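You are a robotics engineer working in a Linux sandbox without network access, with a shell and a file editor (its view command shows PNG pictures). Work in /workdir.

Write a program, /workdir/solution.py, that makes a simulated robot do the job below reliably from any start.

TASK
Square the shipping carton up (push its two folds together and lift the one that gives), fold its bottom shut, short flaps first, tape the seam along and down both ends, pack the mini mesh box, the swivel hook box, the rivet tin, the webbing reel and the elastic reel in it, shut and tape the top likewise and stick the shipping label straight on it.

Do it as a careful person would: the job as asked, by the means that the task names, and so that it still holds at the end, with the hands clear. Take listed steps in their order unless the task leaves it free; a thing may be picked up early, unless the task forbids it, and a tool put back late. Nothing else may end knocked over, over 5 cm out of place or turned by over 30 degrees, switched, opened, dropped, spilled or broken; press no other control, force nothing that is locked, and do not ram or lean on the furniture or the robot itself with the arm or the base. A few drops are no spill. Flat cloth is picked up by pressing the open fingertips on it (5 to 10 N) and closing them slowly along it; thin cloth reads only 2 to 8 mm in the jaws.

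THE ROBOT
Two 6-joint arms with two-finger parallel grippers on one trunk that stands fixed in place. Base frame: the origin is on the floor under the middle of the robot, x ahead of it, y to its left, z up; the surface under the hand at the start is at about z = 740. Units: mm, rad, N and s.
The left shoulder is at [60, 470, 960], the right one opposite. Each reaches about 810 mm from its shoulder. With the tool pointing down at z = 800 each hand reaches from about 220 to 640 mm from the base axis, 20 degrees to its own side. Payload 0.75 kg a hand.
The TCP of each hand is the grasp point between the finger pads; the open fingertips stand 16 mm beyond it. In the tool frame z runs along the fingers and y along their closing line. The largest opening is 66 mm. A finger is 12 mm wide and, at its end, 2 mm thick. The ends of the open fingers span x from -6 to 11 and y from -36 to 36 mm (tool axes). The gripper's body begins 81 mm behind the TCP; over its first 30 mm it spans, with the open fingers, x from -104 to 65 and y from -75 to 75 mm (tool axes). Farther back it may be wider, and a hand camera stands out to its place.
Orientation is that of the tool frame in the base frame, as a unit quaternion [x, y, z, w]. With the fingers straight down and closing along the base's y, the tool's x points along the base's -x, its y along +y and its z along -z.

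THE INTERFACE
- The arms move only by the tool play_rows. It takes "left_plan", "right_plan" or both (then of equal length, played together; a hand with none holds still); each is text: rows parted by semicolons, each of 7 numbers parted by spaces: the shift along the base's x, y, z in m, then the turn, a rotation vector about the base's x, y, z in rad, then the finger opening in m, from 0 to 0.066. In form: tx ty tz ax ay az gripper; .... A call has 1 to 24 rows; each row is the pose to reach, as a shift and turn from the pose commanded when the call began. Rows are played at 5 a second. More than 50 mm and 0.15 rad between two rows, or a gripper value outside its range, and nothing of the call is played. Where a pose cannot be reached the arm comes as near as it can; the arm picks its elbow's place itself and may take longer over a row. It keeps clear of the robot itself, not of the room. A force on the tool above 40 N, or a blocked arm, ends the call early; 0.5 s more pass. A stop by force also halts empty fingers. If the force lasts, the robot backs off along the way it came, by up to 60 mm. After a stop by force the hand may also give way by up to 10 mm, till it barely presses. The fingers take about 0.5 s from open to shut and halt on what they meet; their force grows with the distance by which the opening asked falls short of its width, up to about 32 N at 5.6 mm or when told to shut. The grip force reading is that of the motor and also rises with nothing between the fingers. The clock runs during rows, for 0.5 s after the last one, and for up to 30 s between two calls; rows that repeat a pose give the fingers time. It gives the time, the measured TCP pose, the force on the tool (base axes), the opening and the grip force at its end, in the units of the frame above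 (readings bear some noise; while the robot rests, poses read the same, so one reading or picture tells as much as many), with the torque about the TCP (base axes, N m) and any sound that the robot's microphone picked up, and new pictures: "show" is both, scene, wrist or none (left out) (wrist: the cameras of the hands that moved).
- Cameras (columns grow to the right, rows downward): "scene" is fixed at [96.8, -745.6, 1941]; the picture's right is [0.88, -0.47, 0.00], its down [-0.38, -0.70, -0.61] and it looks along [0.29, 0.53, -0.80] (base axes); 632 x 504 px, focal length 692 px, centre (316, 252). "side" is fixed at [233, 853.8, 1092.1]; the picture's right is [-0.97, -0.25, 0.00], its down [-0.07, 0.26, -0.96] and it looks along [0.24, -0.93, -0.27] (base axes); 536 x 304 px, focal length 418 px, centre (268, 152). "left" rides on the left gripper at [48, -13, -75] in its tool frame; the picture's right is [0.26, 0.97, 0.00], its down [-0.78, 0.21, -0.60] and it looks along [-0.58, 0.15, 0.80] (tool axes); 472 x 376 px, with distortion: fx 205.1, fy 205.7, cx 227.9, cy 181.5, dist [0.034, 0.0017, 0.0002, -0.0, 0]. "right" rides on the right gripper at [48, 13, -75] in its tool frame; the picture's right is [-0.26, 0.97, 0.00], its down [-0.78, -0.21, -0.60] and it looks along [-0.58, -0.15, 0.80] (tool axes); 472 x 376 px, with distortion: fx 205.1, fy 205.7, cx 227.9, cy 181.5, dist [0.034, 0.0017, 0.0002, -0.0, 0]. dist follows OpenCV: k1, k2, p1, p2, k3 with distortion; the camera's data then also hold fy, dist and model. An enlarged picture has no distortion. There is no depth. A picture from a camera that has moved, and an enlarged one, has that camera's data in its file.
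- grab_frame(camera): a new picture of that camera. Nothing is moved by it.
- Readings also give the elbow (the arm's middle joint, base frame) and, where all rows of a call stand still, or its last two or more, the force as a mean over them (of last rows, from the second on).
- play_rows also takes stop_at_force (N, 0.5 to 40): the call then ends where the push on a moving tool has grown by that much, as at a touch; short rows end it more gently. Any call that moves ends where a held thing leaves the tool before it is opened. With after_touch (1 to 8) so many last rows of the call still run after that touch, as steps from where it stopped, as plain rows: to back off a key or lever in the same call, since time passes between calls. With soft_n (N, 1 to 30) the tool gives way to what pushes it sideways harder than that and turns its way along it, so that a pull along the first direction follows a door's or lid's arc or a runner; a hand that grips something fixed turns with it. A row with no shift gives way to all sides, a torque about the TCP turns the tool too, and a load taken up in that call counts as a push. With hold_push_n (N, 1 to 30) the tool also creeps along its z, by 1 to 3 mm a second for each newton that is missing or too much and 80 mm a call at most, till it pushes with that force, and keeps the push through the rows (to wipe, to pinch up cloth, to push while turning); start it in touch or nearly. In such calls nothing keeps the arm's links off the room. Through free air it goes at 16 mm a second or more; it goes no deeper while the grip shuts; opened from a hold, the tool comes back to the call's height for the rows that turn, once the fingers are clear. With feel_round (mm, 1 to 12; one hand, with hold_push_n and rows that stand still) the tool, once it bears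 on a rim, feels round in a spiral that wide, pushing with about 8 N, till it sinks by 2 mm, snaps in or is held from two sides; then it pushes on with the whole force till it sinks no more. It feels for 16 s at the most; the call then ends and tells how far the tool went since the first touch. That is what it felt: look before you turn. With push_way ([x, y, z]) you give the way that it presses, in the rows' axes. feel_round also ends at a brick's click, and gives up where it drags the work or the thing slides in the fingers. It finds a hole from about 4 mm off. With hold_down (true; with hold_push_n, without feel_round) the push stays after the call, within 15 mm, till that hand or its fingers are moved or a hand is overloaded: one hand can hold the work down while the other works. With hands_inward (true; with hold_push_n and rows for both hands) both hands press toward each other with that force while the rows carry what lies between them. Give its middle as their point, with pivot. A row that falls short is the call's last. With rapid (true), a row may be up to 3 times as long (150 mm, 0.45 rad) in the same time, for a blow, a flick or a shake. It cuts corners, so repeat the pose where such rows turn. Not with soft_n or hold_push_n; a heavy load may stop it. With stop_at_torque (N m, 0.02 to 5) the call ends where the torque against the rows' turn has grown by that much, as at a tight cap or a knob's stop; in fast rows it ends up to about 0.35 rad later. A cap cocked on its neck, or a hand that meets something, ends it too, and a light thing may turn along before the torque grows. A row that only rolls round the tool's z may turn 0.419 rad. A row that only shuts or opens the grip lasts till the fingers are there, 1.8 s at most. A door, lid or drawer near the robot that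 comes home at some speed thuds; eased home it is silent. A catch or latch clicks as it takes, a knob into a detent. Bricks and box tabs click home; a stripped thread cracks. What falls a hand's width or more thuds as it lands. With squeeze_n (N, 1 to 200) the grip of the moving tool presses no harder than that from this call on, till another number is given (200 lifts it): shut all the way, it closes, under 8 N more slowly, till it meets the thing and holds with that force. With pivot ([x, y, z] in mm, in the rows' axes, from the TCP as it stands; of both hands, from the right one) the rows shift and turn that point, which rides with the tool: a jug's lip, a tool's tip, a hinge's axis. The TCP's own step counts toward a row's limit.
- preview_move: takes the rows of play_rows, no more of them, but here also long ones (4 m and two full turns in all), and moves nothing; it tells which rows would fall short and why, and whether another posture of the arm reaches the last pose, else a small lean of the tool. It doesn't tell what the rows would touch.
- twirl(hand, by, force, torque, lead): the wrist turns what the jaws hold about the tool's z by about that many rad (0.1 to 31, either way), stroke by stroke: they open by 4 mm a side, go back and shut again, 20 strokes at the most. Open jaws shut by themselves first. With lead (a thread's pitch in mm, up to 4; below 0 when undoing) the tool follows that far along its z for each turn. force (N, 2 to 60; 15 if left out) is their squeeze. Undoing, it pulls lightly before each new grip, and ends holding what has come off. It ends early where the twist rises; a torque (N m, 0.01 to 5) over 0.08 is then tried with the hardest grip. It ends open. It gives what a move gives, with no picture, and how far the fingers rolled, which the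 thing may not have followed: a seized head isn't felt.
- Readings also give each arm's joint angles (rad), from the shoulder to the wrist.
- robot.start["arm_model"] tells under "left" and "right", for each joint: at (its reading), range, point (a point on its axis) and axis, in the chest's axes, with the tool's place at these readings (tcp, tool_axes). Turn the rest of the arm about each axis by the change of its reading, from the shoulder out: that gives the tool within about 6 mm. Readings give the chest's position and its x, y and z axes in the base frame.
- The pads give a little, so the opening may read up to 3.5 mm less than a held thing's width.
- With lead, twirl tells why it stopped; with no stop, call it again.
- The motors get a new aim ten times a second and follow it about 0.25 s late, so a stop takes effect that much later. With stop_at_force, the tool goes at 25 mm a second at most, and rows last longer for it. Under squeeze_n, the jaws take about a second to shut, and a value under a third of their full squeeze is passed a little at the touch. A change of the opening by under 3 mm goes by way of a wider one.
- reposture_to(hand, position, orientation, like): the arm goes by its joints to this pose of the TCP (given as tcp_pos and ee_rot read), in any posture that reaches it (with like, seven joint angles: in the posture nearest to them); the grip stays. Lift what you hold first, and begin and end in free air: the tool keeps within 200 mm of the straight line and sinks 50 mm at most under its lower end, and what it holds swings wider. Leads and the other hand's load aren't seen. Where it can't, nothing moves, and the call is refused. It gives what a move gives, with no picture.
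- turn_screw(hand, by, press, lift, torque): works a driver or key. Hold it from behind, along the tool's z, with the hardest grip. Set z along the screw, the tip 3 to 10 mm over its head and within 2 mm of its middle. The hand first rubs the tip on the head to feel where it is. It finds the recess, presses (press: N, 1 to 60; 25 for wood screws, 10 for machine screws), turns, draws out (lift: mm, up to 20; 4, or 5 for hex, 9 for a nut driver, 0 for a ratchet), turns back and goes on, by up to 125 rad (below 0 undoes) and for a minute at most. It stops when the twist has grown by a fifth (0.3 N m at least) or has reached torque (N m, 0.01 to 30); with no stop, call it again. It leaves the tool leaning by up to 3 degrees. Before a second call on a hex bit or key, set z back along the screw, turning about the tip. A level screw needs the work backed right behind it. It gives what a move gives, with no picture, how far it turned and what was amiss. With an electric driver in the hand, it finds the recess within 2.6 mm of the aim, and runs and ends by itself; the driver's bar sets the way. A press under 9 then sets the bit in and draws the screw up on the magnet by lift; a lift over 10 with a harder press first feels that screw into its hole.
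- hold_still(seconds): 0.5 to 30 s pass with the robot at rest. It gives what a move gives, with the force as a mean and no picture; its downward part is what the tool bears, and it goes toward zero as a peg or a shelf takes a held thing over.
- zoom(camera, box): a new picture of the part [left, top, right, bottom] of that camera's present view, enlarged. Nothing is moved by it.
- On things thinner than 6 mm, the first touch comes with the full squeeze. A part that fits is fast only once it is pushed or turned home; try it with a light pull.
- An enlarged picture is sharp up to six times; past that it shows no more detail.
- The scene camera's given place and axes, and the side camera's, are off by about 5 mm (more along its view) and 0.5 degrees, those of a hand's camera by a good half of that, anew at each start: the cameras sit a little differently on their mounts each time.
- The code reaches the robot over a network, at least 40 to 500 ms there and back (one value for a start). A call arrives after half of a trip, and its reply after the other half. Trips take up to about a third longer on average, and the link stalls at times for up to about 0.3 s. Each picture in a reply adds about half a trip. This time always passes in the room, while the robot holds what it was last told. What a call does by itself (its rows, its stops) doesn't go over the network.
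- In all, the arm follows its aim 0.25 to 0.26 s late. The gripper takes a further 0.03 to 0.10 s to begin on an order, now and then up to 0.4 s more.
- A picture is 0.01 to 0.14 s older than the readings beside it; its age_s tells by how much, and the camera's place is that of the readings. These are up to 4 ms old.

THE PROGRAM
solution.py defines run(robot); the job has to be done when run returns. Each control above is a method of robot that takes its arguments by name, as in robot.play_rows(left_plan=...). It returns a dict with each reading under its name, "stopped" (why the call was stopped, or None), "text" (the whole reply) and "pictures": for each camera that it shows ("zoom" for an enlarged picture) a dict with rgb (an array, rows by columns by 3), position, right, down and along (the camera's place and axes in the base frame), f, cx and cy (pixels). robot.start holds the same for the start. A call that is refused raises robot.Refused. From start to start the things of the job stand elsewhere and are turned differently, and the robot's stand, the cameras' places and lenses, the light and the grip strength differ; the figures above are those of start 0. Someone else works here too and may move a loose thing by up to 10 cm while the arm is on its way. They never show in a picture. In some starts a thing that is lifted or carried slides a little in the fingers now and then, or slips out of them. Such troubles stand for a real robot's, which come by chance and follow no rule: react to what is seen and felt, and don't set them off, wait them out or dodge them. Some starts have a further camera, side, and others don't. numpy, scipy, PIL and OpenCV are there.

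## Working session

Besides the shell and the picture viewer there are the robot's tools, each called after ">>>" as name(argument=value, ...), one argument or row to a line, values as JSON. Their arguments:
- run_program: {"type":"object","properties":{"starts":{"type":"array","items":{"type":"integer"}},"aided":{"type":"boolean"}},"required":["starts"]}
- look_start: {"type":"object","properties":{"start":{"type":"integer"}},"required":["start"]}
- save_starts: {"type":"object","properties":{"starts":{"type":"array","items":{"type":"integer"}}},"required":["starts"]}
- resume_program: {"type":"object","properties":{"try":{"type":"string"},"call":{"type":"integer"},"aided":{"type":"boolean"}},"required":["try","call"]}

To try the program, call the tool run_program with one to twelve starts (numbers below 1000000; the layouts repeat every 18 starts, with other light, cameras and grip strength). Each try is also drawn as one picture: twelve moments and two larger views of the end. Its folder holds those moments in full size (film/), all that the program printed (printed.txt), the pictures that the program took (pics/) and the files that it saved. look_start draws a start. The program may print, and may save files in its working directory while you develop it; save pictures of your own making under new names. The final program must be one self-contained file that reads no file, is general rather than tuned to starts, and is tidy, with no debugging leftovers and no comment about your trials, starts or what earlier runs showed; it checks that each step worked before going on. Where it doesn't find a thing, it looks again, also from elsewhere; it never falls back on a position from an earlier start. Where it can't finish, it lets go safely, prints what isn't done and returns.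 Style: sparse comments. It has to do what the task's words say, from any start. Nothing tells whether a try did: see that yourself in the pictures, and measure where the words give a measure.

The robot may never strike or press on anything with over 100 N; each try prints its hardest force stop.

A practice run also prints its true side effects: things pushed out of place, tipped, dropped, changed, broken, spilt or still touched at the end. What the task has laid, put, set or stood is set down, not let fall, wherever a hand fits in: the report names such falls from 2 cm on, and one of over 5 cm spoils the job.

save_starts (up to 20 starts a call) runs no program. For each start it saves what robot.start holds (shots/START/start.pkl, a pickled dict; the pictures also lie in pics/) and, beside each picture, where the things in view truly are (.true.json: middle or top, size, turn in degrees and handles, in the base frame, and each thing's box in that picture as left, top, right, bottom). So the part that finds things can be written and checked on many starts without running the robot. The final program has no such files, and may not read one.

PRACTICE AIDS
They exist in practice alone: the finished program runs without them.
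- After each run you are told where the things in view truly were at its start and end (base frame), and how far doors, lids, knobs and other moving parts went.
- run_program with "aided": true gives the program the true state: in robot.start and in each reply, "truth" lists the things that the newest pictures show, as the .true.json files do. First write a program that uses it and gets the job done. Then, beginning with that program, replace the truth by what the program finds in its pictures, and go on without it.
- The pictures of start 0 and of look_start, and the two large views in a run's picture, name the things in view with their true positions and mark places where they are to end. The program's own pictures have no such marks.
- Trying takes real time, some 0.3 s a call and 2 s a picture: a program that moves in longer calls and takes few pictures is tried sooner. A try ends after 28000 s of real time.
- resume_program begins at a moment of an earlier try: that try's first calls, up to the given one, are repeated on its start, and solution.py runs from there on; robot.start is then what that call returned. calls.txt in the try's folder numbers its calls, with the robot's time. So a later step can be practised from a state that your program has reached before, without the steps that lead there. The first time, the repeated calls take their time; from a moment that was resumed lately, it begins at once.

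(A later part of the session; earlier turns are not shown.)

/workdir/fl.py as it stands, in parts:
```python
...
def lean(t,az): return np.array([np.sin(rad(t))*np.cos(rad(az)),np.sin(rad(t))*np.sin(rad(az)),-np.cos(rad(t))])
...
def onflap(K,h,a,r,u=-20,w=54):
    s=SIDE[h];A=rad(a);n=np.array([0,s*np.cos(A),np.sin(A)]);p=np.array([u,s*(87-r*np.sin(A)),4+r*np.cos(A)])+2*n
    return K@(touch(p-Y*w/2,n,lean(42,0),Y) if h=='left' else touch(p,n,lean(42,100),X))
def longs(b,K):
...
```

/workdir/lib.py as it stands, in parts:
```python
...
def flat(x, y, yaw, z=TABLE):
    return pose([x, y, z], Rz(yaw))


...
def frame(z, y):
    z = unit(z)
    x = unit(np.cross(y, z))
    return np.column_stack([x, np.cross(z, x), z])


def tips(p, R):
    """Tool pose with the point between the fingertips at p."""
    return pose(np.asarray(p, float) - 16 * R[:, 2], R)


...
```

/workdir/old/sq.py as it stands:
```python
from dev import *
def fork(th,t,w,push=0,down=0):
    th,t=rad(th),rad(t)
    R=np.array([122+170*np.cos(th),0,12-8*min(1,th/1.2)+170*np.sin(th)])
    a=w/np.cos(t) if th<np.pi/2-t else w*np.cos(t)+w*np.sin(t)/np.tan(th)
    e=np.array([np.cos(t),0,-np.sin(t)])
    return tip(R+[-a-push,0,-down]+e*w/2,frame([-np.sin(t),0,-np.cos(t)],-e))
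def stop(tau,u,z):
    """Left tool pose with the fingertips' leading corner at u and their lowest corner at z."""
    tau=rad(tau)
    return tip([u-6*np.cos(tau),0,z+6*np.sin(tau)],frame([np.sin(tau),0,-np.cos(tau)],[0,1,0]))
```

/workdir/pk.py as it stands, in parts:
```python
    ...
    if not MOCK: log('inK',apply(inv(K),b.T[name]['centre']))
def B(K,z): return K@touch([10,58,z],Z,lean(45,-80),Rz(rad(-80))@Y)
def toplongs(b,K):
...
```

```bash
cd /workdir && python3 - <<'E'
from pk import *
np.set_printoptions(precision=2)
for z in (841,924):
  K=flat(373,-3,rad(-33),z)
  for az in (0,-30,-60,-80):
   for l in (42,35,25):
    o=[]
    for p in ([-20,135,150],[-20,135,50],[-20,60,70],[-20,0,5],[10,58,5]):
        T=K@tips(p,frame(lean(l,az),Rz(rad(az))@Y));q=ik('left',T,(0,0,0,0,1,0));o.append(q[3:].round(1).tolist() if q is not None else None)
    print(z,az,l,o)
E
```

```text
841 0 42 [[-0.3, 0.5, 0.5], [-0.7, 0.3, 0.9], [-0.8, 0.4, 1.0], [-1.0, 0.4, 1.4], [-1.0, 0.3, 1.3]]
841 0 35 [[-0.2, 0.7, 0.4], [-0.3, 0.4, 0.5], [-0.5, 0.6, 0.7], [-0.7, 0.5, 1.0], [-0.5, 0.4, 0.8]]
841 0 25 [[-0.1, 1.0, 0.3], [-0.1, 0.7, 0.3], [-0.2, 0.8, 0.5], [-0.3, 0.7, 0.7], [-0.2, 0.7, 0.5]]
841 -30 42 [[0.5, 0.6, -0.8], [0.9, 0.4, -1.3], [0.6, 0.3, -0.8], [0.7, 0.1, -0.8], [0.9, 0.2, -1.1]]
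841 -30 35 [[0.4, 0.8, -0.6], [0.5, 0.5, -0.9], [0.3, 0.5, -0.5], [0.2, 0.3, -0.3], [0.4, 0.4, -0.6]]
841 -30 25 [[0.2, 1.0, -0.5], [0.3, 0.7, -0.6], [0.1, 0.8, -0.3], [0.1, 0.6, -0.2], [0.2, 0.6, -0.4]]
841 -60 42 [[0.8, 1.1, -1.4], [0.9, 0.9, -1.7], [0.9, 0.8, -1.5], [1.0, 0.6, -1.6], [1.0, 0.7, -1.6]]
841 -60 35 [[0.6, 1.1, -1.3], [0.7, 0.9, -1.5], [0.7, 0.8, -1.3], [0.7, 0.7, -1.3], [0.7, 0.8, -1.4]]
841 -60 25 [[0.4, 1.2, -1.1], [0.5, 1.0, -1.2], [0.4, 1.0, -1.0], [0.4, 0.8, -1.0], [0.4, 0.9, -1.1]]
841 -80 42 [[0.7, 1.4, -1.6], [0.8, 1.2, -1.8], [0.8, 1.1, -1.7], [0.9, 0.9, -1.7], [0.8, 1.1, -1.8]]
841 -80 35 [[0.6, 1.4, -1.6], [0.7, 1.2, -1.7], [0.7, 1.1, -1.6], [0.7, 0.9, -1.6], [0.7, 1.1, -1.6]]
841 -80 25 [[0.4, 1.4, -1.4], [0.5, 1.2, -1.6], [0.4, 1.2, -1.4], [0.5, 1.0, -1.3], [0.5, 1.1, -1.4]]
924 0 42 [[-0.2, 0.8, 0.4], [-0.4, 0.5, 0.5], [-0.5, 0.6, 0.7], [-0.7, 0.6, 1.1], [-0.6, 0.5, 0.9]]
924 0 35 [[-0.2, 1.0, 0.3], [-0.2, 0.7, 0.4], [-0.3, 0.8, 0.6], [-0.5, 0.7, 0.8], [-0.4, 0.6, 0.6]]
924 0 25 [[-0.1, 1.2, 0.2], [-0.1, 0.9, 0.3], [-0.2, 1.0, 0.4], [-0.3, 0.9, 0.6], [-0.2, 0.9, 0.5]]
924 -30 42 [[0.4, 0.9, -0.6], [0.6, 0.6, -0.9], [0.3, 0.6, -0.5], [0.3, 0.4, -0.3], [0.5, 0.4, -0.7]]
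924 -30 35 [[0.3, 1.0, -0.5], [0.4, 0.7, -0.7], [0.2, 0.7, -0.4], [0.1, 0.6, -0.2], [0.3, 0.6, -0.5]]
924 -30 25 [[0.2, 1.3, -0.4], [0.2, 1.0, -0.5], [0.1, 1.0, -0.3], [0.1, 0.8, -0.2], [0.1, 0.9, -0.3]]
924 -60 42 [[0.7, 1.3, -1.2], [0.8, 1.0, -1.5], [0.7, 1.0, -1.3], [0.8, 0.8, -1.3], [0.8, 0.9, -1.4]]
924 -60 35 [[0.5, 1.4, -1.1], [0.6, 1.1, -1.3], [0.6, 1.0, -1.1], [0.6, 0.8, -1.1], [0.6, 0.9, -1.2]]
924 -60 25 [[0.4, 1.5, -1.0], [0.4, 1.2, -1.1], [0.3, 1.2, -0.9], [0.3, 1.0, -0.9], [0.4, 1.1, -1.0]]
924 -80 42 [[0.7, 1.6, -1.5], [0.8, 1.4, -1.7], [0.7, 1.3, -1.5], [0.8, 1.1, -1.6], [0.8, 1.2, -1.6]]
924 -80 35 [[0.6, 1.6, -1.4], [0.6, 1.4, -1.6], [0.6, 1.3, -1.4], [0.6, 1.1, -1.4], [0.6, 1.2, -1.5]]
924 -80 25 [[0.4, 1.7, -1.3], [0.4, 1.4, -1.5], [0.4, 1.4, -1.3], [0.4, 1.2, -1.2], [0.4, 1.3, -1.3]]
```

```bash
cd /workdir && sed -i 's/touch(p-Y\*w\/2,n,lean(42,0),Y)/touch(p-Y*w\/2,n,lean(33,0),Y)/' fl.py && sed -i 's/def B(K,z): return K@touch(\[10,58,z\],Z,lean(45,-80)/def B(K,z): return K@touch([10,58,z],Z,lean(38,-80)/' pk.py && python3 mock.py
```

```text
  ! pk.py 86 {'rease': 15}
  ! pk.py 87 {'rease': 14}
  ! pk.py 88 {'rease': 14}
  ! pk.py 88 {'rease': 14}
  ! pk.py 89 {'hands': 16, 'rease': 14}
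  ! pk.py 89 {'hands': 17, 'rease': 14}
  ! pk.py 90 {'rease': 21}
  reposture right [-0.6  0.1  0.1 -0.5  0.5 -5.4]
t 229 calls 117
```

```bash
cd /workdir && ls && cat solution.py
```

```text
__pycache__
build.py
cm.sh
dev.py
dv.py
fl.py
hand.py
last.sh
lay.py
lib.py
mock.py
mont.py
old
pics
pk.py
plan.py
pr.sh
pr2.sh
resume.pkl
runs
shots
solution.py
sq.py
src
start0
t.py
tp.py
v
import sys
sys.path.insert(0,'/workdir')
from pk import *
@guard
def run(robot):
    b=Dev(robot);b.snap('',['left','scene'])
    K=ktop(b);log(K[:3,3],deg(heading(K)))
    pack(b,K,'webbing reel');b.watch=['carton',*ITEMS];b.snap('packed',['scene','left']);b.mark('packed')
    K=ktop(b);b.watch=['carton','elastic reel','webbing reel'];shorts(b,K);b.mark('sh');b.watch=['carton']
    toplongs(b,K);b.mark('lo');b.snap('',['left']);log(b.T['inside'],b.T['carton'])
    if not MOCK: c=b.T['carton'];K=flat(*c['centre'][:2],wrap(rad(c['yaw']+35),np.pi)-rad(35),841)@pose([0,87,0])
    tape(b,K,gunlying(dict(centre=[435,-379],yaw=-5)));b.zoomat('scene',K[:3,3],200);b.mark('taped')
```

```bash
cd /workdir && cat src/a_geom.py src/b_motion.py
```

```text
"""Squares a flat carton, tapes its bottom, packs it, tapes its top and labels it."""
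import cv2
import numpy as np
from scipy.optimize import least_squares
from scipy.spatial.transform import Rotation

TABLE = 740.
X, Y, Z = np.eye(3)
rad, deg = np.radians, np.degrees
norm, inv = np.linalg.norm, np.linalg.inv


class Failed(Exception):
    pass


# ---------------------------------------------------------------- geometry

def unit(v):
    return np.asarray(v, float) / norm(v)


def rot(v):
    return Rotation.from_rotvec(v).as_matrix()


def rotvec(R):
    return Rotation.from_matrix(R[:3, :3]).as_rotvec()


def Ry(a):
    c, s = np.cos(a), np.sin(a)
    return np.array([[c, 0, s], [0, 1, 0], [-s, 0, c]])


def Rz(a):
    c, s = np.cos(a), np.sin(a)
    return np.array([[c, -s, 0], [s, c, 0], [0, 0, 1]])


def wrap(a, period=2 * np.pi):
    return (a + period / 2) % period - period / 2


def pose(p=(0, 0, 0), R=np.eye(3)):
    T = np.eye(4)
    T[:3, :3], T[:3, 3] = R, p
    return T


def flat(x, y, yaw, z=TABLE):
    return pose([x, y, z], Rz(yaw))


def heading(T):
    return np.arctan2(T[1, 0], T[0, 0])


def apply(T, P):
    return np.asarray(P, float) @ T[:3, :3].T + T[:3, 3]


def frame(z, y):
    z = unit(z)
    x = unit(np.cross(y, z))
    return np.column_stack([x, np.cross(z, x), z])


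def tips(p, R):
    """Tool pose with the point between the fingertips at p."""
    return pose(np.asarray(p, float) - 16 * R[:, 2], R)


def shift(T, d):
    return pose(T[:3, 3] + d, T[:3, :3])


def up(T, z):
    return shift(T, Z * z)


def back(T, d):
    return shift(T, -d * T[:3, 2])


def apart(A, B):
    return norm(B[:3, 3] - A[:3, 3]), norm(rotvec(B[:3, :3] @ A[:3, :3].T))


def blend(A, B, t):
    return pose(A[:3, 3] + t * (B[:3, 3] - A[:3, 3]), rot(t * rotvec(B[:3, :3] @ A[:3, :3].T)) @ A[:3, :3])


# ---------------------------------------------------------------- kinematics

SIDE = {'left': 1, 'right': -1}
LIMITS = np.array([[-3.05, 3.05], [-1.815, 1.22], [0.035, 3.107], [-3.05, 3.05], [-1.83, 2.2], [-3.05, 3.05]])
UPPER, FORE, HAND, CRANK = 305.9, 300., 200., 0.1974


def shoulder(h):
    return np.array([60, 470 * SIDE[h], 960.])


def links(h, q):
    """Elbow, wrist and tool pose at the joint angles q."""
    s = -SIDE[h]
    A = Rz(s * q[0])
    elbow = shoulder(h) + A @ Ry(q[1] + CRANK)[:, 2] * UPPER
    B = A @ Ry(q[1] + q[2])
    wrist = elbow + B[:, 2] * FORE
    R = B @ Rz(s * q[3]) @ Ry(q[4]) @ Rz(s * q[5])
    return elbow, wrist, pose(wrist + R[:, 2] * HAND, R)


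def fk(h, q):
    return links(h, q)[2]


def ik(h, T, near=(0, 0, 0, 0, 1, 0)):
    s = -SIDE[h]
    d = T[:3, 3] - T[:3, 2] * HAND - shoulder(h)
    n = norm(d)
    if not 60 < n < UPPER + FORE - 1:
        return None
    turn, lean = np.arctan2(d[1], d[0]), np.arctan2(np.hypot(d[0], d[1]), d[2])
    a = lean - np.arccos((UPPER ** 2 + n * n - FORE ** 2) / (2 * UPPER * n))
    f = lean + np.arccos((FORE ** 2 + n * n - UPPER ** 2) / (2 * FORE * n))
    M = (Rz(turn) @ Ry(f)).T @ T[:3, :3]
    both = [np.array([s * turn, a - CRANK, f - a + CRANK, s * np.arctan2(k * M[1, 2], k * M[0, 2]),
                      k * np.arccos(np.clip(M[2, 2], -1, 1)), s * np.arctan2(k * M[2, 1], -k * M[2, 0])]) for k in (1, -1)]
    return min(both, key=lambda q: np.abs(q - near)[3:5].sum())


def ease(h, q):
    """How far a posture is from the joint limits, full stretch and a straight wrist (rad)."""
    if q is None:
        return -1.
    return min((q - LIMITS[:, 0]).min(), (LIMITS[:, 1] - q).min(), q[2] - CRANK - .2, abs(q[4]) - .15)


def trace(h, q, poses):
    """The last posture and the least ease on the straight way through these poses."""
    worst, last = 9., fk(h, q)
    for T in poses:
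        d, a = apart(last, T)
        n = int(max(d / 30, a / .12)) + 1
        for i in range(n):
            nxt = ik(h, blend(last, T, (i + 1) / n), q)
            if nxt is None or np.abs(nxt - q).max() > 1:
                return q, -1.
            q, worst = nxt, min(worst, ease(h, nxt))
        last = T
    return q, worst


def posture(h, poses, near=(0, 0, 0, 0, 1, 0)):
    """The better wrist posture to begin this path in, and the least ease along the path."""
    q = ik(h, poses[0], near)
    if q is None:
        return None, -1.
    other = np.r_[q[:3], wrap(q[3] + np.pi), -q[4], wrap(q[5] + np.pi)]
    return max(((p, trace(h, p, poses)[1]) for p in (q, other)), key=lambda c: min(c[1], .1))


def jacobian(h, q):
    """Shift (mm) and turn of the TCP for each joint's turn."""
    T = fk(h, q)
    moved = [fk(h, q + 1e-5 * e) for e in np.eye(6)]
    return np.array([np.r_[M[:3, 3] - T[:3, 3], rotvec(M @ inv(T))] for M in moved]).T / 1e-5


# ---------------------------------------------------------------- motion

def friction(h, q):
    """How far each joint trails its command (rad)."""
    reach = norm((links(h, q)[1] - shoulder(h))[:2])
    return np.array([2.2, 1 + .029 * reach, 7, 3.5, 3.2, 2.4]) / 1000


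def give(h, q, force, at):
    """How far each joint yields while this point of the tool frame exerts the force (rad)."""
    if not np.any(force):
        return np.zeros(6)
    wrench = np.r_[force, np.cross(fk(h, q)[:3, :3] @ at, force)]
    return jacobian(h, q).T @ wrench / np.array([70, 250, 220, 55, 60, 10]) / 1000


class Arms:
    """Moves the hands by absolute poses and makes up for the joints' friction."""

    def __init__(self, robot):
        self.robot, self.last = robot, robot.start
        self.grip = {h: min(66., self.width(h)) for h in SIDE}
        self.load = {}
        for h in SIDE:
            self.carry(h)
        self.rest()

    def carry(self, h, weight=0., middle=(0, 0, 0), nose=(0, 0, 16)):
        """Notes what the hand holds: its weight, its middle and the point that it presses with (tool frame)."""
        self.load[h] = weight, middle, nose

    def sag(self, h, q, force=0):
        weight, middle, nose = self.load[h]
        return give(h, q, weight * Z, middle) + give(h, q, force, nose)

    def rest(self):
        self.cmd = {h: self.tcp(h) for h in SIDE}
        self.goal = dict(self.cmd)
        self.drag = {h: np.zeros(6) for h in SIDE}
        self.force = {h: np.zeros(3) for h in SIDE}

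    def tcp(self, h):
        return pose(self.last[h + '_tcp_pos'], Rotation.from_quat(self.last[h + '_ee_rot']).as_matrix())

    def q(self, h):
        return np.delete(self.last[h + '_joint angles'], 2)

    def width(self, h):
        return self.last[h + '_grip_width']

    def lag(self, h):
        return self.tcp(h)[:3, 3] - self.goal[h][:3, 3]

    def play(self, rows, grips, **options):
        fine, last = [], self.cmd
        for row in rows:
            n = 1 + int(max(max(d / 48, a / .145) for d, a in (apart(last[h], T) for h, T in row.items())))
            fine += [{h: blend(last[h], T, (i + 1) / n) for h, T in row.items()} for i in range(n)]
            last = row
        for part in np.array_split(fine, (len(fine) + 23) // 24):
            plans = {h + '_plan': ';'.join(' '.join('%.5f' % v for v in np.r_[
                (row[h][:3, 3] - self.cmd[h][:3, 3]) / 1000, rotvec(row[h] @ inv(self.cmd[h])), grips[h] / 1000])
                for row in part) for h in grips}
            self.last = self.robot.play_rows(**plans, **options)
            self.grip.update(grips)
            if self.last['stopped']:
                self.rest()
                return False
            self.cmd = {**self.cmd, **part[-1]}
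        return True

    def move(self, left=None, right=None, gl=None, gr=None, fl=None, fr=None, step=40., turn=.13, hold=0, press=(),
             **options):
        """Goes through the poses given for each hand, with opening gl, gr and exerting the force fl, fr.
        The hands named in press are meant to end short of their poses."""
        paths, grips, forces = {}, {}, {}
        for h, T, g, f in (('left', left, gl, fl), ('right', right, gr, fr)):
            if T is not None or g is not None or f is not None:
                paths[h] = T if isinstance(T, list) else [self.goal[h] if T is None else T]
                grips[h] = self.grip[h] if g is None else g
                forces[h] = f if isinstance(f, list) else [self.force[h] if f is None else f * np.ones(3)]
        before = {h: self.q(h) for h in paths}
        last = {h: (self.goal[h], self.force[h]) for h in paths}
        q = {h: ik(h, self.goal[h], before[h]) for h in paths}
        q = {h: before[h] if q[h] is None else q[h] for h in paths}
        drag, rows = dict(self.drag), []
        for k in range(max(map(len, [*paths.values(), *forces.values()]))):
            nxt = {h: (paths[h][min(k, len(paths[h]) - 1)], forces[h][min(k, len(forces[h]) - 1)]) for h in paths}
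            n = 1 + int(max(max(*np.divide(apart(last[h][0], nxt[h][0]), [step, turn]), norm(nxt[h][1] - last[h][1]) / 3)
                            for h in paths) - 1e-3)
            for t in np.arange(1, n + 1) / n:
                row = {}
                for h in paths:
                    new = ik(h, blend(last[h][0], nxt[h][0], t), q[h])
                    if new is None or np.abs(new - q[h]).max() > 2 or (new < LIMITS[:, 0]).any() or (new > LIMITS[:, 1]).any():
                        raise Failed('the %s hand cannot reach %s' % (h, nxt[h][0][:3, 3].round()))
                    drag[h] = np.clip(drag[h] + (new - q[h]) / .002, -1, 1)
                    load = self.sag(h, new, last[h][1] + t * (nxt[h][1] - last[h][1]))
                    q[h], row[h] = new, fk(h, new + drag[h] * friction(h, new) + load)
                rows.append(row)
            last = nxt
        if not self.play(rows + rows[-1:] * hold, grips, **options):
            return False
        self.drag = drag
        for h in paths:
            self.goal[h], self.force[h] = last[h]
            if h not in press and ('hold_push_n' in options or not self.force[h].any()):
                self.anchor(h, before[h])
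        return True

    def anchor(self, h, before):
        """Takes the commanded pose anew from the readings, as relative moves drift."""
        q = self.q(h)
        band, sag, aim = friction(h, q), self.sag(h, q, self.force[h]), ik(h, self.cmd[h], q)
        drag = self.drag[h] if aim is None else np.clip((aim - sag - q) / band, -1, 1)
        slid = (np.abs(self.drag[h]) == 1) & (np.abs(q - before) > .004)
        self.drag[h] = np.where(slid, self.drag[h], drag)
        self.cmd[h], self.goal[h] = fk(h, q + self.drag[h] * band + sag), self.tcp(h)

    def settle(self, left=None, right=None, tol=1.8, tries=3, **options):
        for _ in range(tries):
            off = {h: T for h, T in (('left', left), ('right', right))
                   if T is not None and np.any(np.array(apart(T, self.tcp(h))) > [tol, .02])}
            if not off or not self.move(**off, **options):
                break

    def swing(self, h, T, then=()):
        """Goes through free air to a pose, in a posture from which the poses in then can be followed."""
        q, least = trace(h, self.q(h), [T, *then])
        start, best = posture(h, [T, *then], self.q(h))
        if best < 0:
            raise Failed('the %s hand cannot reach %s' % (h, T[:3, 3].round()))
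        if least > min(.02, best - .01):
            return self.move(**{h: T})
        before = self.q(h)
        self.last = self.robot.reposture_to(hand=h, position=list(T[:3, 3]), like=list(np.insert(start, 2, 0)),
                                            orientation=list(Rotation.from_matrix(T[:3, :3]).as_quat()))
        if self.last['stopped']:
            self.rest()
            return False
        self.cmd[h], self.drag[h] = T, np.sign(start - before)
        self.anchor(h, before)
        return True
```

```bash
cd /workdir && cat dev.py sq.py fl.py
```

```text
import os,pickle,traceback
os.system('python3 /workdir/build.py') if not os.environ.get('NOBUILD') and os.getcwd()=='/workdir' else None
from lib import *
import lib
np.set_printoptions(precision=1,suppress=True,linewidth=200)
def log(*a): print(*a,file=open('log.txt','a'))
def cframe(c): return flat(*c['centre'][:2],rad(c['yaw']))
MOCK=[]
class Mixin:
    def devinit(s):
        s.watch=['carton'];s.T={};s.S={};s.up(s.robot.start)
        if s.robot.start['clock']>1:
            d=pickle.load(open('/workdir/resume.pkl','rb'));T=s.T;s.__dict__.update(d);s.T={**s.T,**T};log('resumed')
    def up(s,r):
        s.now={t['name'].replace('shipping carton ','').replace('shipping ',''):t for t in r.get('truth') or []};s.T.update(s.now)
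    def snap(s,tag='',cams=('scene',)):
        seen={}
        for c in cams: s.up(s.robot.grab_frame(camera=c));seen.update(s.now)
        s.now=seen;o=f'[{tag}] t={s.last["clock"]} '
        for n,t in sorted(seen.items()):
            if 'now' in t:
                if 'flap' not in n or abs(t['now'])>1.5: o+=''.join(w[0] for w in n.split()).upper()+f'={t["now"]:.0f} '
            elif n in s.watch: o+=f'{n}{np.array(t.get("centre",t.get("top"))).astype(int)}y{t.get("yaw")}t{t.get("tilt")} '
        log(o)
    def st(s,hs=('left','right'),ref=None):
        o=''
        for h in hs:
            T=s.tcp(h);C=(ref or s.goal)[h]
            o+=f'{h[0]} p{T[:3,3].round()} e{T[:3,3]-C[:3,3]} r{deg(apart(T,C)[1]):.1f} F{np.array(s.last[h+"_wrist_force"]).round()} g{s.width(h)} | '
        log('   ',o)
    def mark(s,tag):
        s.last=s.robot.hold_still(seconds=0.5);s.qq={h:s.q(h) for h in SIDE}
        pickle.dump({k:v for k,v in s.__dict__.items() if k not in('robot','last')},open(f'mark_{tag}.pkl','wb'));log('MARK',tag,'t',s.last['clock'],'call',s.robot._n-1)
    def play(s,*a,**k):
        ok=super().play(*a,**k)
        if not ok: log('STOP',s.last['clock'],str(s.last['stopped'])[:120])
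        elif any(apart(s.tcp(h),s.cmd[h])[1]>.12 for h in a[1]) or 'short' in s.last.get('text','')[:400]: log('OFF',s.last.get('text','')[:330])
        return ok
    def zoomat(b,h,p,r):
        if h in SIDE or h not in b.S: b.S[h]=b.robot.grab_frame(camera=h)['pictures'][h]
        c=b.S[h];d=np.array(p)-c['position'];z=d@c['along'];u=c['cx']+c['f']*(d@c['right'])/z;v=c['cy']+c['f']*(d@c['down'])/z
        k=c['f']*r/z;H,W=c['rgb'].shape[:2]
        try: r=b.robot.zoom(camera=h,box=[int(x) for x in np.clip([u-k*1.25,v-k,u+k*1.25,v+k],0,[W,H,W,H])]);b.up(r);return r['pictures']['zoom']
        except b.robot.Refused as e: log('zoom refused',e)
class Dev(Mixin,Arms):
    def __init__(s,robot): super().__init__(robot);s.devinit()
def guard(f):
    def run(robot):
        try: f(robot)
        except Exception: log(traceback.format_exc()[-900:])
    return run
def gun_truth(g,R0):
    d=unit(np.array(g['centre'])-g['handles'][0]);e=unit([93,17,0])
    f=lambda r:np.r_[(rot(r)@R0)@e-d,np.arccos((rot(r)@R0)[2,2])-np.radians(g['tilt']),0.05*r]
    R=rot(least_squares(f,np.zeros(3)).x)@R0
    return pose(np.array(g['centre'])+R@[141.5,-50.5,0],R)
from dev import *
both=('left','right')
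def corner(s,t,u,z):
    """s=+1 pushes toward +u (left hand); the inner corner of the tip is at u,z"""
    t=rad(t);R=frame([s*np.sin(t),0,-np.cos(t)],[0,s,0])
    return tips(np.array([u,0,z])+6*R[:,0],R)
def square(b,C,C1,tl=20,tr=18,h=10,P=16):
    u=C[:3,0]
    l0,r0=C@corner(1,tl,-130,12*np.sin(rad(tl))),C@corner(-1,tr,300,12*np.sin(rad(tr)))
    b.move(left=[up(l0,60),up(l0,18)],right=[up(r0,60),up(r0,18)],gl=0,gr=0);b.settle(left=up(l0,18),right=up(r0,18))
    b.move(left=up(l0,-7),right=up(r0,-6),step=6,press=both)
    dr,dl=b.lag('right')[2]-6,b.lag('left')[2]-7;log('table',dl,dr)
    L=lambda C,t,z=0:up(C@corner(1,t,-130,12*np.sin(rad(t))+z),dl);R=lambda C,t,u,z:up(C@corner(-1,t,u,z),dr)
    b.move(left=L(C,tl),right=R(C,tr,300,h),fl=-4*Z,step=6);b.settle(right=R(C,tr,300,h),tol=.8)
    b.move(right=R(C,tr,274,h),step=6,press=both)
    b.move(right=R(C,tr,280,h),fl=P*u-6*Z,fr=-P*u)
    b.move(right=R(C,tr,276,h+35),fr=-P*.7*u,fl=P*.7*u-6*Z,step=6);b.snap('lift')
    top=lambda th:np.array([110+170*np.cos(rad(th)),4+168*np.sin(rad(th))])
    def at(C,th,tl,z=0,down=4):
        p=top(th);d=C[:3,:3]@unit([p[0]+130,0,p[1]-4])
        return dict(left=L(C,tl,z),right=R(C,18+th*.2,*p),fl=8.5*(d if z else C[:3,0])-down*Z,fr=-8.5*d)
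    def go(*rows,**k): b.move(**{n:[r[n] for r in rows] for n in rows[0]},**k);b.st()
    go(at(C,30,24),at(C,45,28),step=12);b.snap(45)
    go(at(C,45,28,3,0),*[at(blend(C,C1,t),45,28,3,0) for t in (.33,.67,1)],at(C1,45,30),step=15);b.snap('shift')
    go(at(C1,60,38),at(C1,75,45),at(C1,88,48),step=12);b.snap(88)
    F=lambda g,f:C1[:3,:3]@(f*np.array([-np.sin(rad(g)),0,-np.cos(rad(g))]))
    b.move(right=R(C1,30,*top(92)),fr=F(25,13),fl=0,left=L(C1,48,3),press=both);b.st();b.snap('over')
    b.move(left=[shift(L(C1,48,20),-60*C1[:3,0]),shift(L(C1,20,150),-170*C1[:3,0])]);b.st();b.snap('alone')
    for th,g,f in ((105,20,10),(125,10,7),(146,0,6)):
        b.move(right=R(C1,20,*top(th)),fr=F(g,f),step=12);b.st(['right']);b.snap(th)
    b.robot.hold_still(seconds=10);b.snap('held')
    b.move(right=[R(C1,20,*top(th)) for th in (130,115,100)]+[R(C1,20,130,210)],fr=[F(10,4),F(15,3),F(15,1),np.zeros(3)],step=15);b.snap('rel')
def grip(T,s,t,p=(0,0,0),out=0):
    """hand s on an end wall; T: x along u, closing line along y; tilt t about the closing line"""
    R=frame([s*np.cos(rad(t)),0,-np.sin(rad(t))],[0,s,0])
    return T@tips(np.array([-s*(122+out),0,0])+p,R)
def pinch(K,h,z,t,flip,out=0):
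    """K carton frame (x long, z to top); closing line along K.z or K.y"""
    pass
def hands(M,t,out=0):
    """M: x along u, y = closing line, origin pinch centre. t: tilt"""
    o={}
    for h,s in SIDE.items():
        R=frame([s*np.cos(rad(t)),0,-np.sin(rad(t))],[0,s,0])
        o[h]=M@tips([-s*(120+6*abs(np.sin(rad(t)))+out),0,0],R)
    return o
def rollx(a): return pose(R=rot(X*rad(a)))
def duo(b,rows,f,**k):
    return b.move(left=[hands(*r)['left'] for r in rows],right=[hands(*r)['right'] for r in rows],fl=[f*r[0][:3,0] for r in rows],fr=[-f*r[0][:3,0] for r in rows],**k)
def stand(b,C,C1):
    M0=C@pose([0,0,132])@rollx(-90)
    b.move(right=shift(up(b.tcp('right'),30),60*C[:3,0]))
    for h,T in hands(up(M0,90),0,60).items(): b.swing(h,T)
    duo(b,[(M0,0,25)],0,gl=52,gr=52);b.settle(**hands(M0,0,25));b.st()
    duo(b,[(M0,0,0)],0,step=10,press=both);duo(b,[(M0,0,0)],5);b.st();b.snap('pinched')
    M1=C1@pose([0,45,136]);rows=[]
    for a in range(0,91,15):
        M=blend(C,M1,a/90);M[2,3]=TABLE+np.sin(rad(a))*136+np.cos(rad(a))*132+15
        rows.append((M@rollx(-90-a),-30*a/90))
    duo(b,rows,5,step=20);b.st();b.snap('up')
    M1=M1@rollx(180)
    duo(b,[(up(M1,-3),-30)],5,step=6);b.st();b.snap('down')
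    duo(b,[(up(M1,-3),-30)],0,press=both);duo(b,[(up(M1,-3),-30,25)],0,step=15);b.snap('rel')
    return M1
def down(t,s,d):
    """tool down, leaning t toward direction d (unit), closing line s"""
    return frame(np.sin(rad(t))*np.asarray(d)-np.cos(rad(t))*Z,s)
def kframe(b):
    c=b.T['carton'];a=rad(c['yaw']);l,r=[np.array(b.T[n]['centre']) for n in('left wall','right wall')]
    return flat(*((l+r)/2)[:2],a,924)
def short(b,K,h,end=135):
    """K: origin at crease level centre, x along length toward right hand"""
    s=SIDE[h];rows=[]
    for a,r in ((-15,74),(0,74),(20,68),(45,56),(70,42),(90,33),(115,30),(end,30)):
        t=np.interp(a,[0,90,140],[35,20,5]);A=rad(a);n=np.array([-s*np.cos(A),0,np.sin(A)])
        rows.append(K@corner(s,t,*(np.array([-s*116+s*r*np.sin(A),0,r*np.cos(A)])+n*4+(s*X*11*np.clip((a-45)/45,0,1)))[[0,2]]))
    b.swing(h,up(rows[0],50));b.move(**{h:rows[:4],'g'+h[0]:0},step=15);b.snap(h);b.move(**{h:rows[4:]},step=15,press=both);b.st([h]);b.snap(h)
    b.robot.hold_still(seconds=5)
    b.move(**{h:[rows[-2],rows[-3],up(rows[-3],110)]},step=20);b.snap('rel')
def long(b,K,h,v,end=88):
    """v=+1 far flap"""
    s=SIDE[h];rows=[]
    for a,r in ((-15,76),(0,76),(20,72),(45,64),(70,58),(end,55)):
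        A=rad(a);p=np.array([-s*40,v*(85-r*np.sin(A)),4+r*np.cos(A)])+4*np.array([0,v*np.cos(A),np.sin(A)])
        rows.append(K@tips(p+Z*3,frame([s*.6,-v*.1,-.8],[0,s,0])))
    b.swing(h,up(rows[0],50));b.move(**{h:rows,'g'+h[0]:0},step=15,press=both);b.st([h]);b.snap(h)
    b.robot.hold_still(seconds=5)
    b.move(**{h:[rows[-2],rows[-3],up(rows[-3],50)]},step=20);b.snap('rel')
def park(b,h): b.swing(h,pose([330,280*SIDE[h],1050],frame(-Z,Y)))
from sq import *
def touch(p,n,d,y):
    R=frame(d,y);n=unit(n)
    return tips(np.asarray(p,float)+n*(6*abs(R[:,0]@n)+2*abs(R[:,1]@n)),R)
def lean(t,az): return np.array([np.sin(rad(t))*np.cos(rad(az)),np.sin(rad(t))*np.sin(rad(az)),-np.cos(rad(t))])
def orbit(b,K,K1):
    def at(K,out,z,t):
        K=up(K,z-24)
        return dict(left=K@touch([-120-out,0,0],-X,lean(60,0),Y),right=K@touch([120+out,0,0],X,lean(60,180-30*t),Y))
    for h in both: b.swing(h,at(K,60,130,0)[h],[at(K,0,0,0)[h],at(K1,0,0,1)[h]])
    b.move(**at(K,25,0,0),gl=52,gr=0);b.move(**at(K,0,0,0),step=10,press=both);b.move(fl=4*K[:3,0],fr=-4*K[:3,0])
    Ks=[(blend(K,K1,t),t) for t in (0,.25,.5,.75,1)]
    rows=[at(k,0,10,t) for k,t in Ks]+[at(K1,0,0,1)]
    F=[4*k[:3,0] for k,t in Ks]
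    b.move(left=[r['left'] for r in rows],right=[r['right'] for r in rows],fl=F,fr=[-f for f in F],step=20);b.st()
    b.move(fl=0,fr=0,press=both);b.move(**at(K1,25,0,1),step=12);b.snap('orbit')
def poke(K,h,x,z,lam=8,beta=20,y=32):
    s=SIDE[h];R=rot(X*rad(beta))@frame(lean(lam,90-90*s),-X)
    return K@tips([-s*(122-x),y,z],R)
def shorts(b,K,deep=dict(left=(30,-50),right=(40,-36))):
    pts=[(-30,72),(-6,72),(18,68),(38,52),(42,24),(38,0)]
    P={h:[poke(K,h,x,z,y=y) for (x,z),y in zip(pts+[deep[h]],(10,10,10,15,28,32,32))] for h in both}
    for h in both: b.swing(h,up(P[h][0],30),P[h])
    b.move(**{h:P[h][0] for h in both},gl=0,gr=0);b.settle(**{h:P[h][0] for h in both})
    b.move(**P,step=10,press=both);b.st();b.snap('short');b.robot.hold_still(seconds=10)
    b.move(**{h:[poke(K,h,42,0),poke(K,h,42,30)] for h in both},step=6);b.snap('rest')
    b.move(**{h:[poke(K,h,42,60),poke(K,h,0,110)] for h in both},step=30);b.snap('rest')
def onflap(K,h,a,r,u=-20,w=54):
    s=SIDE[h];A=rad(a);n=np.array([0,s*np.cos(A),np.sin(A)]);p=np.array([u,s*(87-r*np.sin(A)),4+r*np.cos(A)])+2*n
    return K@(touch(p-Y*w/2,n,lean(33,0),Y) if h=='left' else touch(p,n,lean(42,100),X))
def longs(b,K):
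    L=lambda *p:[onflap(K,'left',*x) for x in p];R=lambda *p:[onflap(K,'right',*x) for x in p];y=K[:3,1]
    wall=lambda o,z,u=-20:shift(R((0,z,u))[0],-o*y)
    b.move(**{h:[back(b.goal[h],20),up(back(b.goal[h],50),140)] for h in both})
    l0=shift(L((0,36))[0],14*y)
    b.swing('right',wall(18,110),R((0,72),(90,40)));b.swing('left',up(l0,90),L((0,36),(90,58)))
    b.move(left=l0,right=wall(18,70),gl=54,gr=0);b.settle(left=l0,right=wall(18,70))
    b.move(left=L((0,36)),right=wall(0,70),step=8,press=both)
    b.move(right=R((20,70)),fl=-8*y,step=8,press=both)
    b.move(right=R((40,70),(55,70)),fl=-3*y,step=8,press=both);b.st();b.snap('near45')
    b.move(right=R((40,70),(15,70))+[wall(15,60),wall(15,-12),wall(0,-12)],fl=0,step=15,press=both)
    b.move(left=[shift(L((0,36))[0],8*y),shift(L((0,64))[0],8*y),L((0,64))[0]],step=12,press=both)
    b.move(left=L((20,64)),fl=-7*y,step=8,press=both)
    b.move(left=L((40,64),(50,64)),fl=-4*y,step=8,press=both);b.st();b.snap('far40')
    b.move(left=L((40,64),(25,64)),fl=0,step=15,press=both)
    b.move(right=[wall(15,-12),wall(15,50,30),wall(0,62,30)],step=15,press=both)
    b.move(right=R(*[(a,62,30) for a in (25,45,65,90)]),step=10,press=both);b.move(fr=-5*Z);b.st();b.snap('near')
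    b.move(left=L((40,64),(55,64),(72,64),(90,62)),step=10,press=both);b.move(fl=-7*Z);b.st();b.snap('far')
    b.move(right=back(b.goal['right'],100),fr=0);b.snap('hold');b.st();b.zoomat('scene',K[:3,3],200)
```

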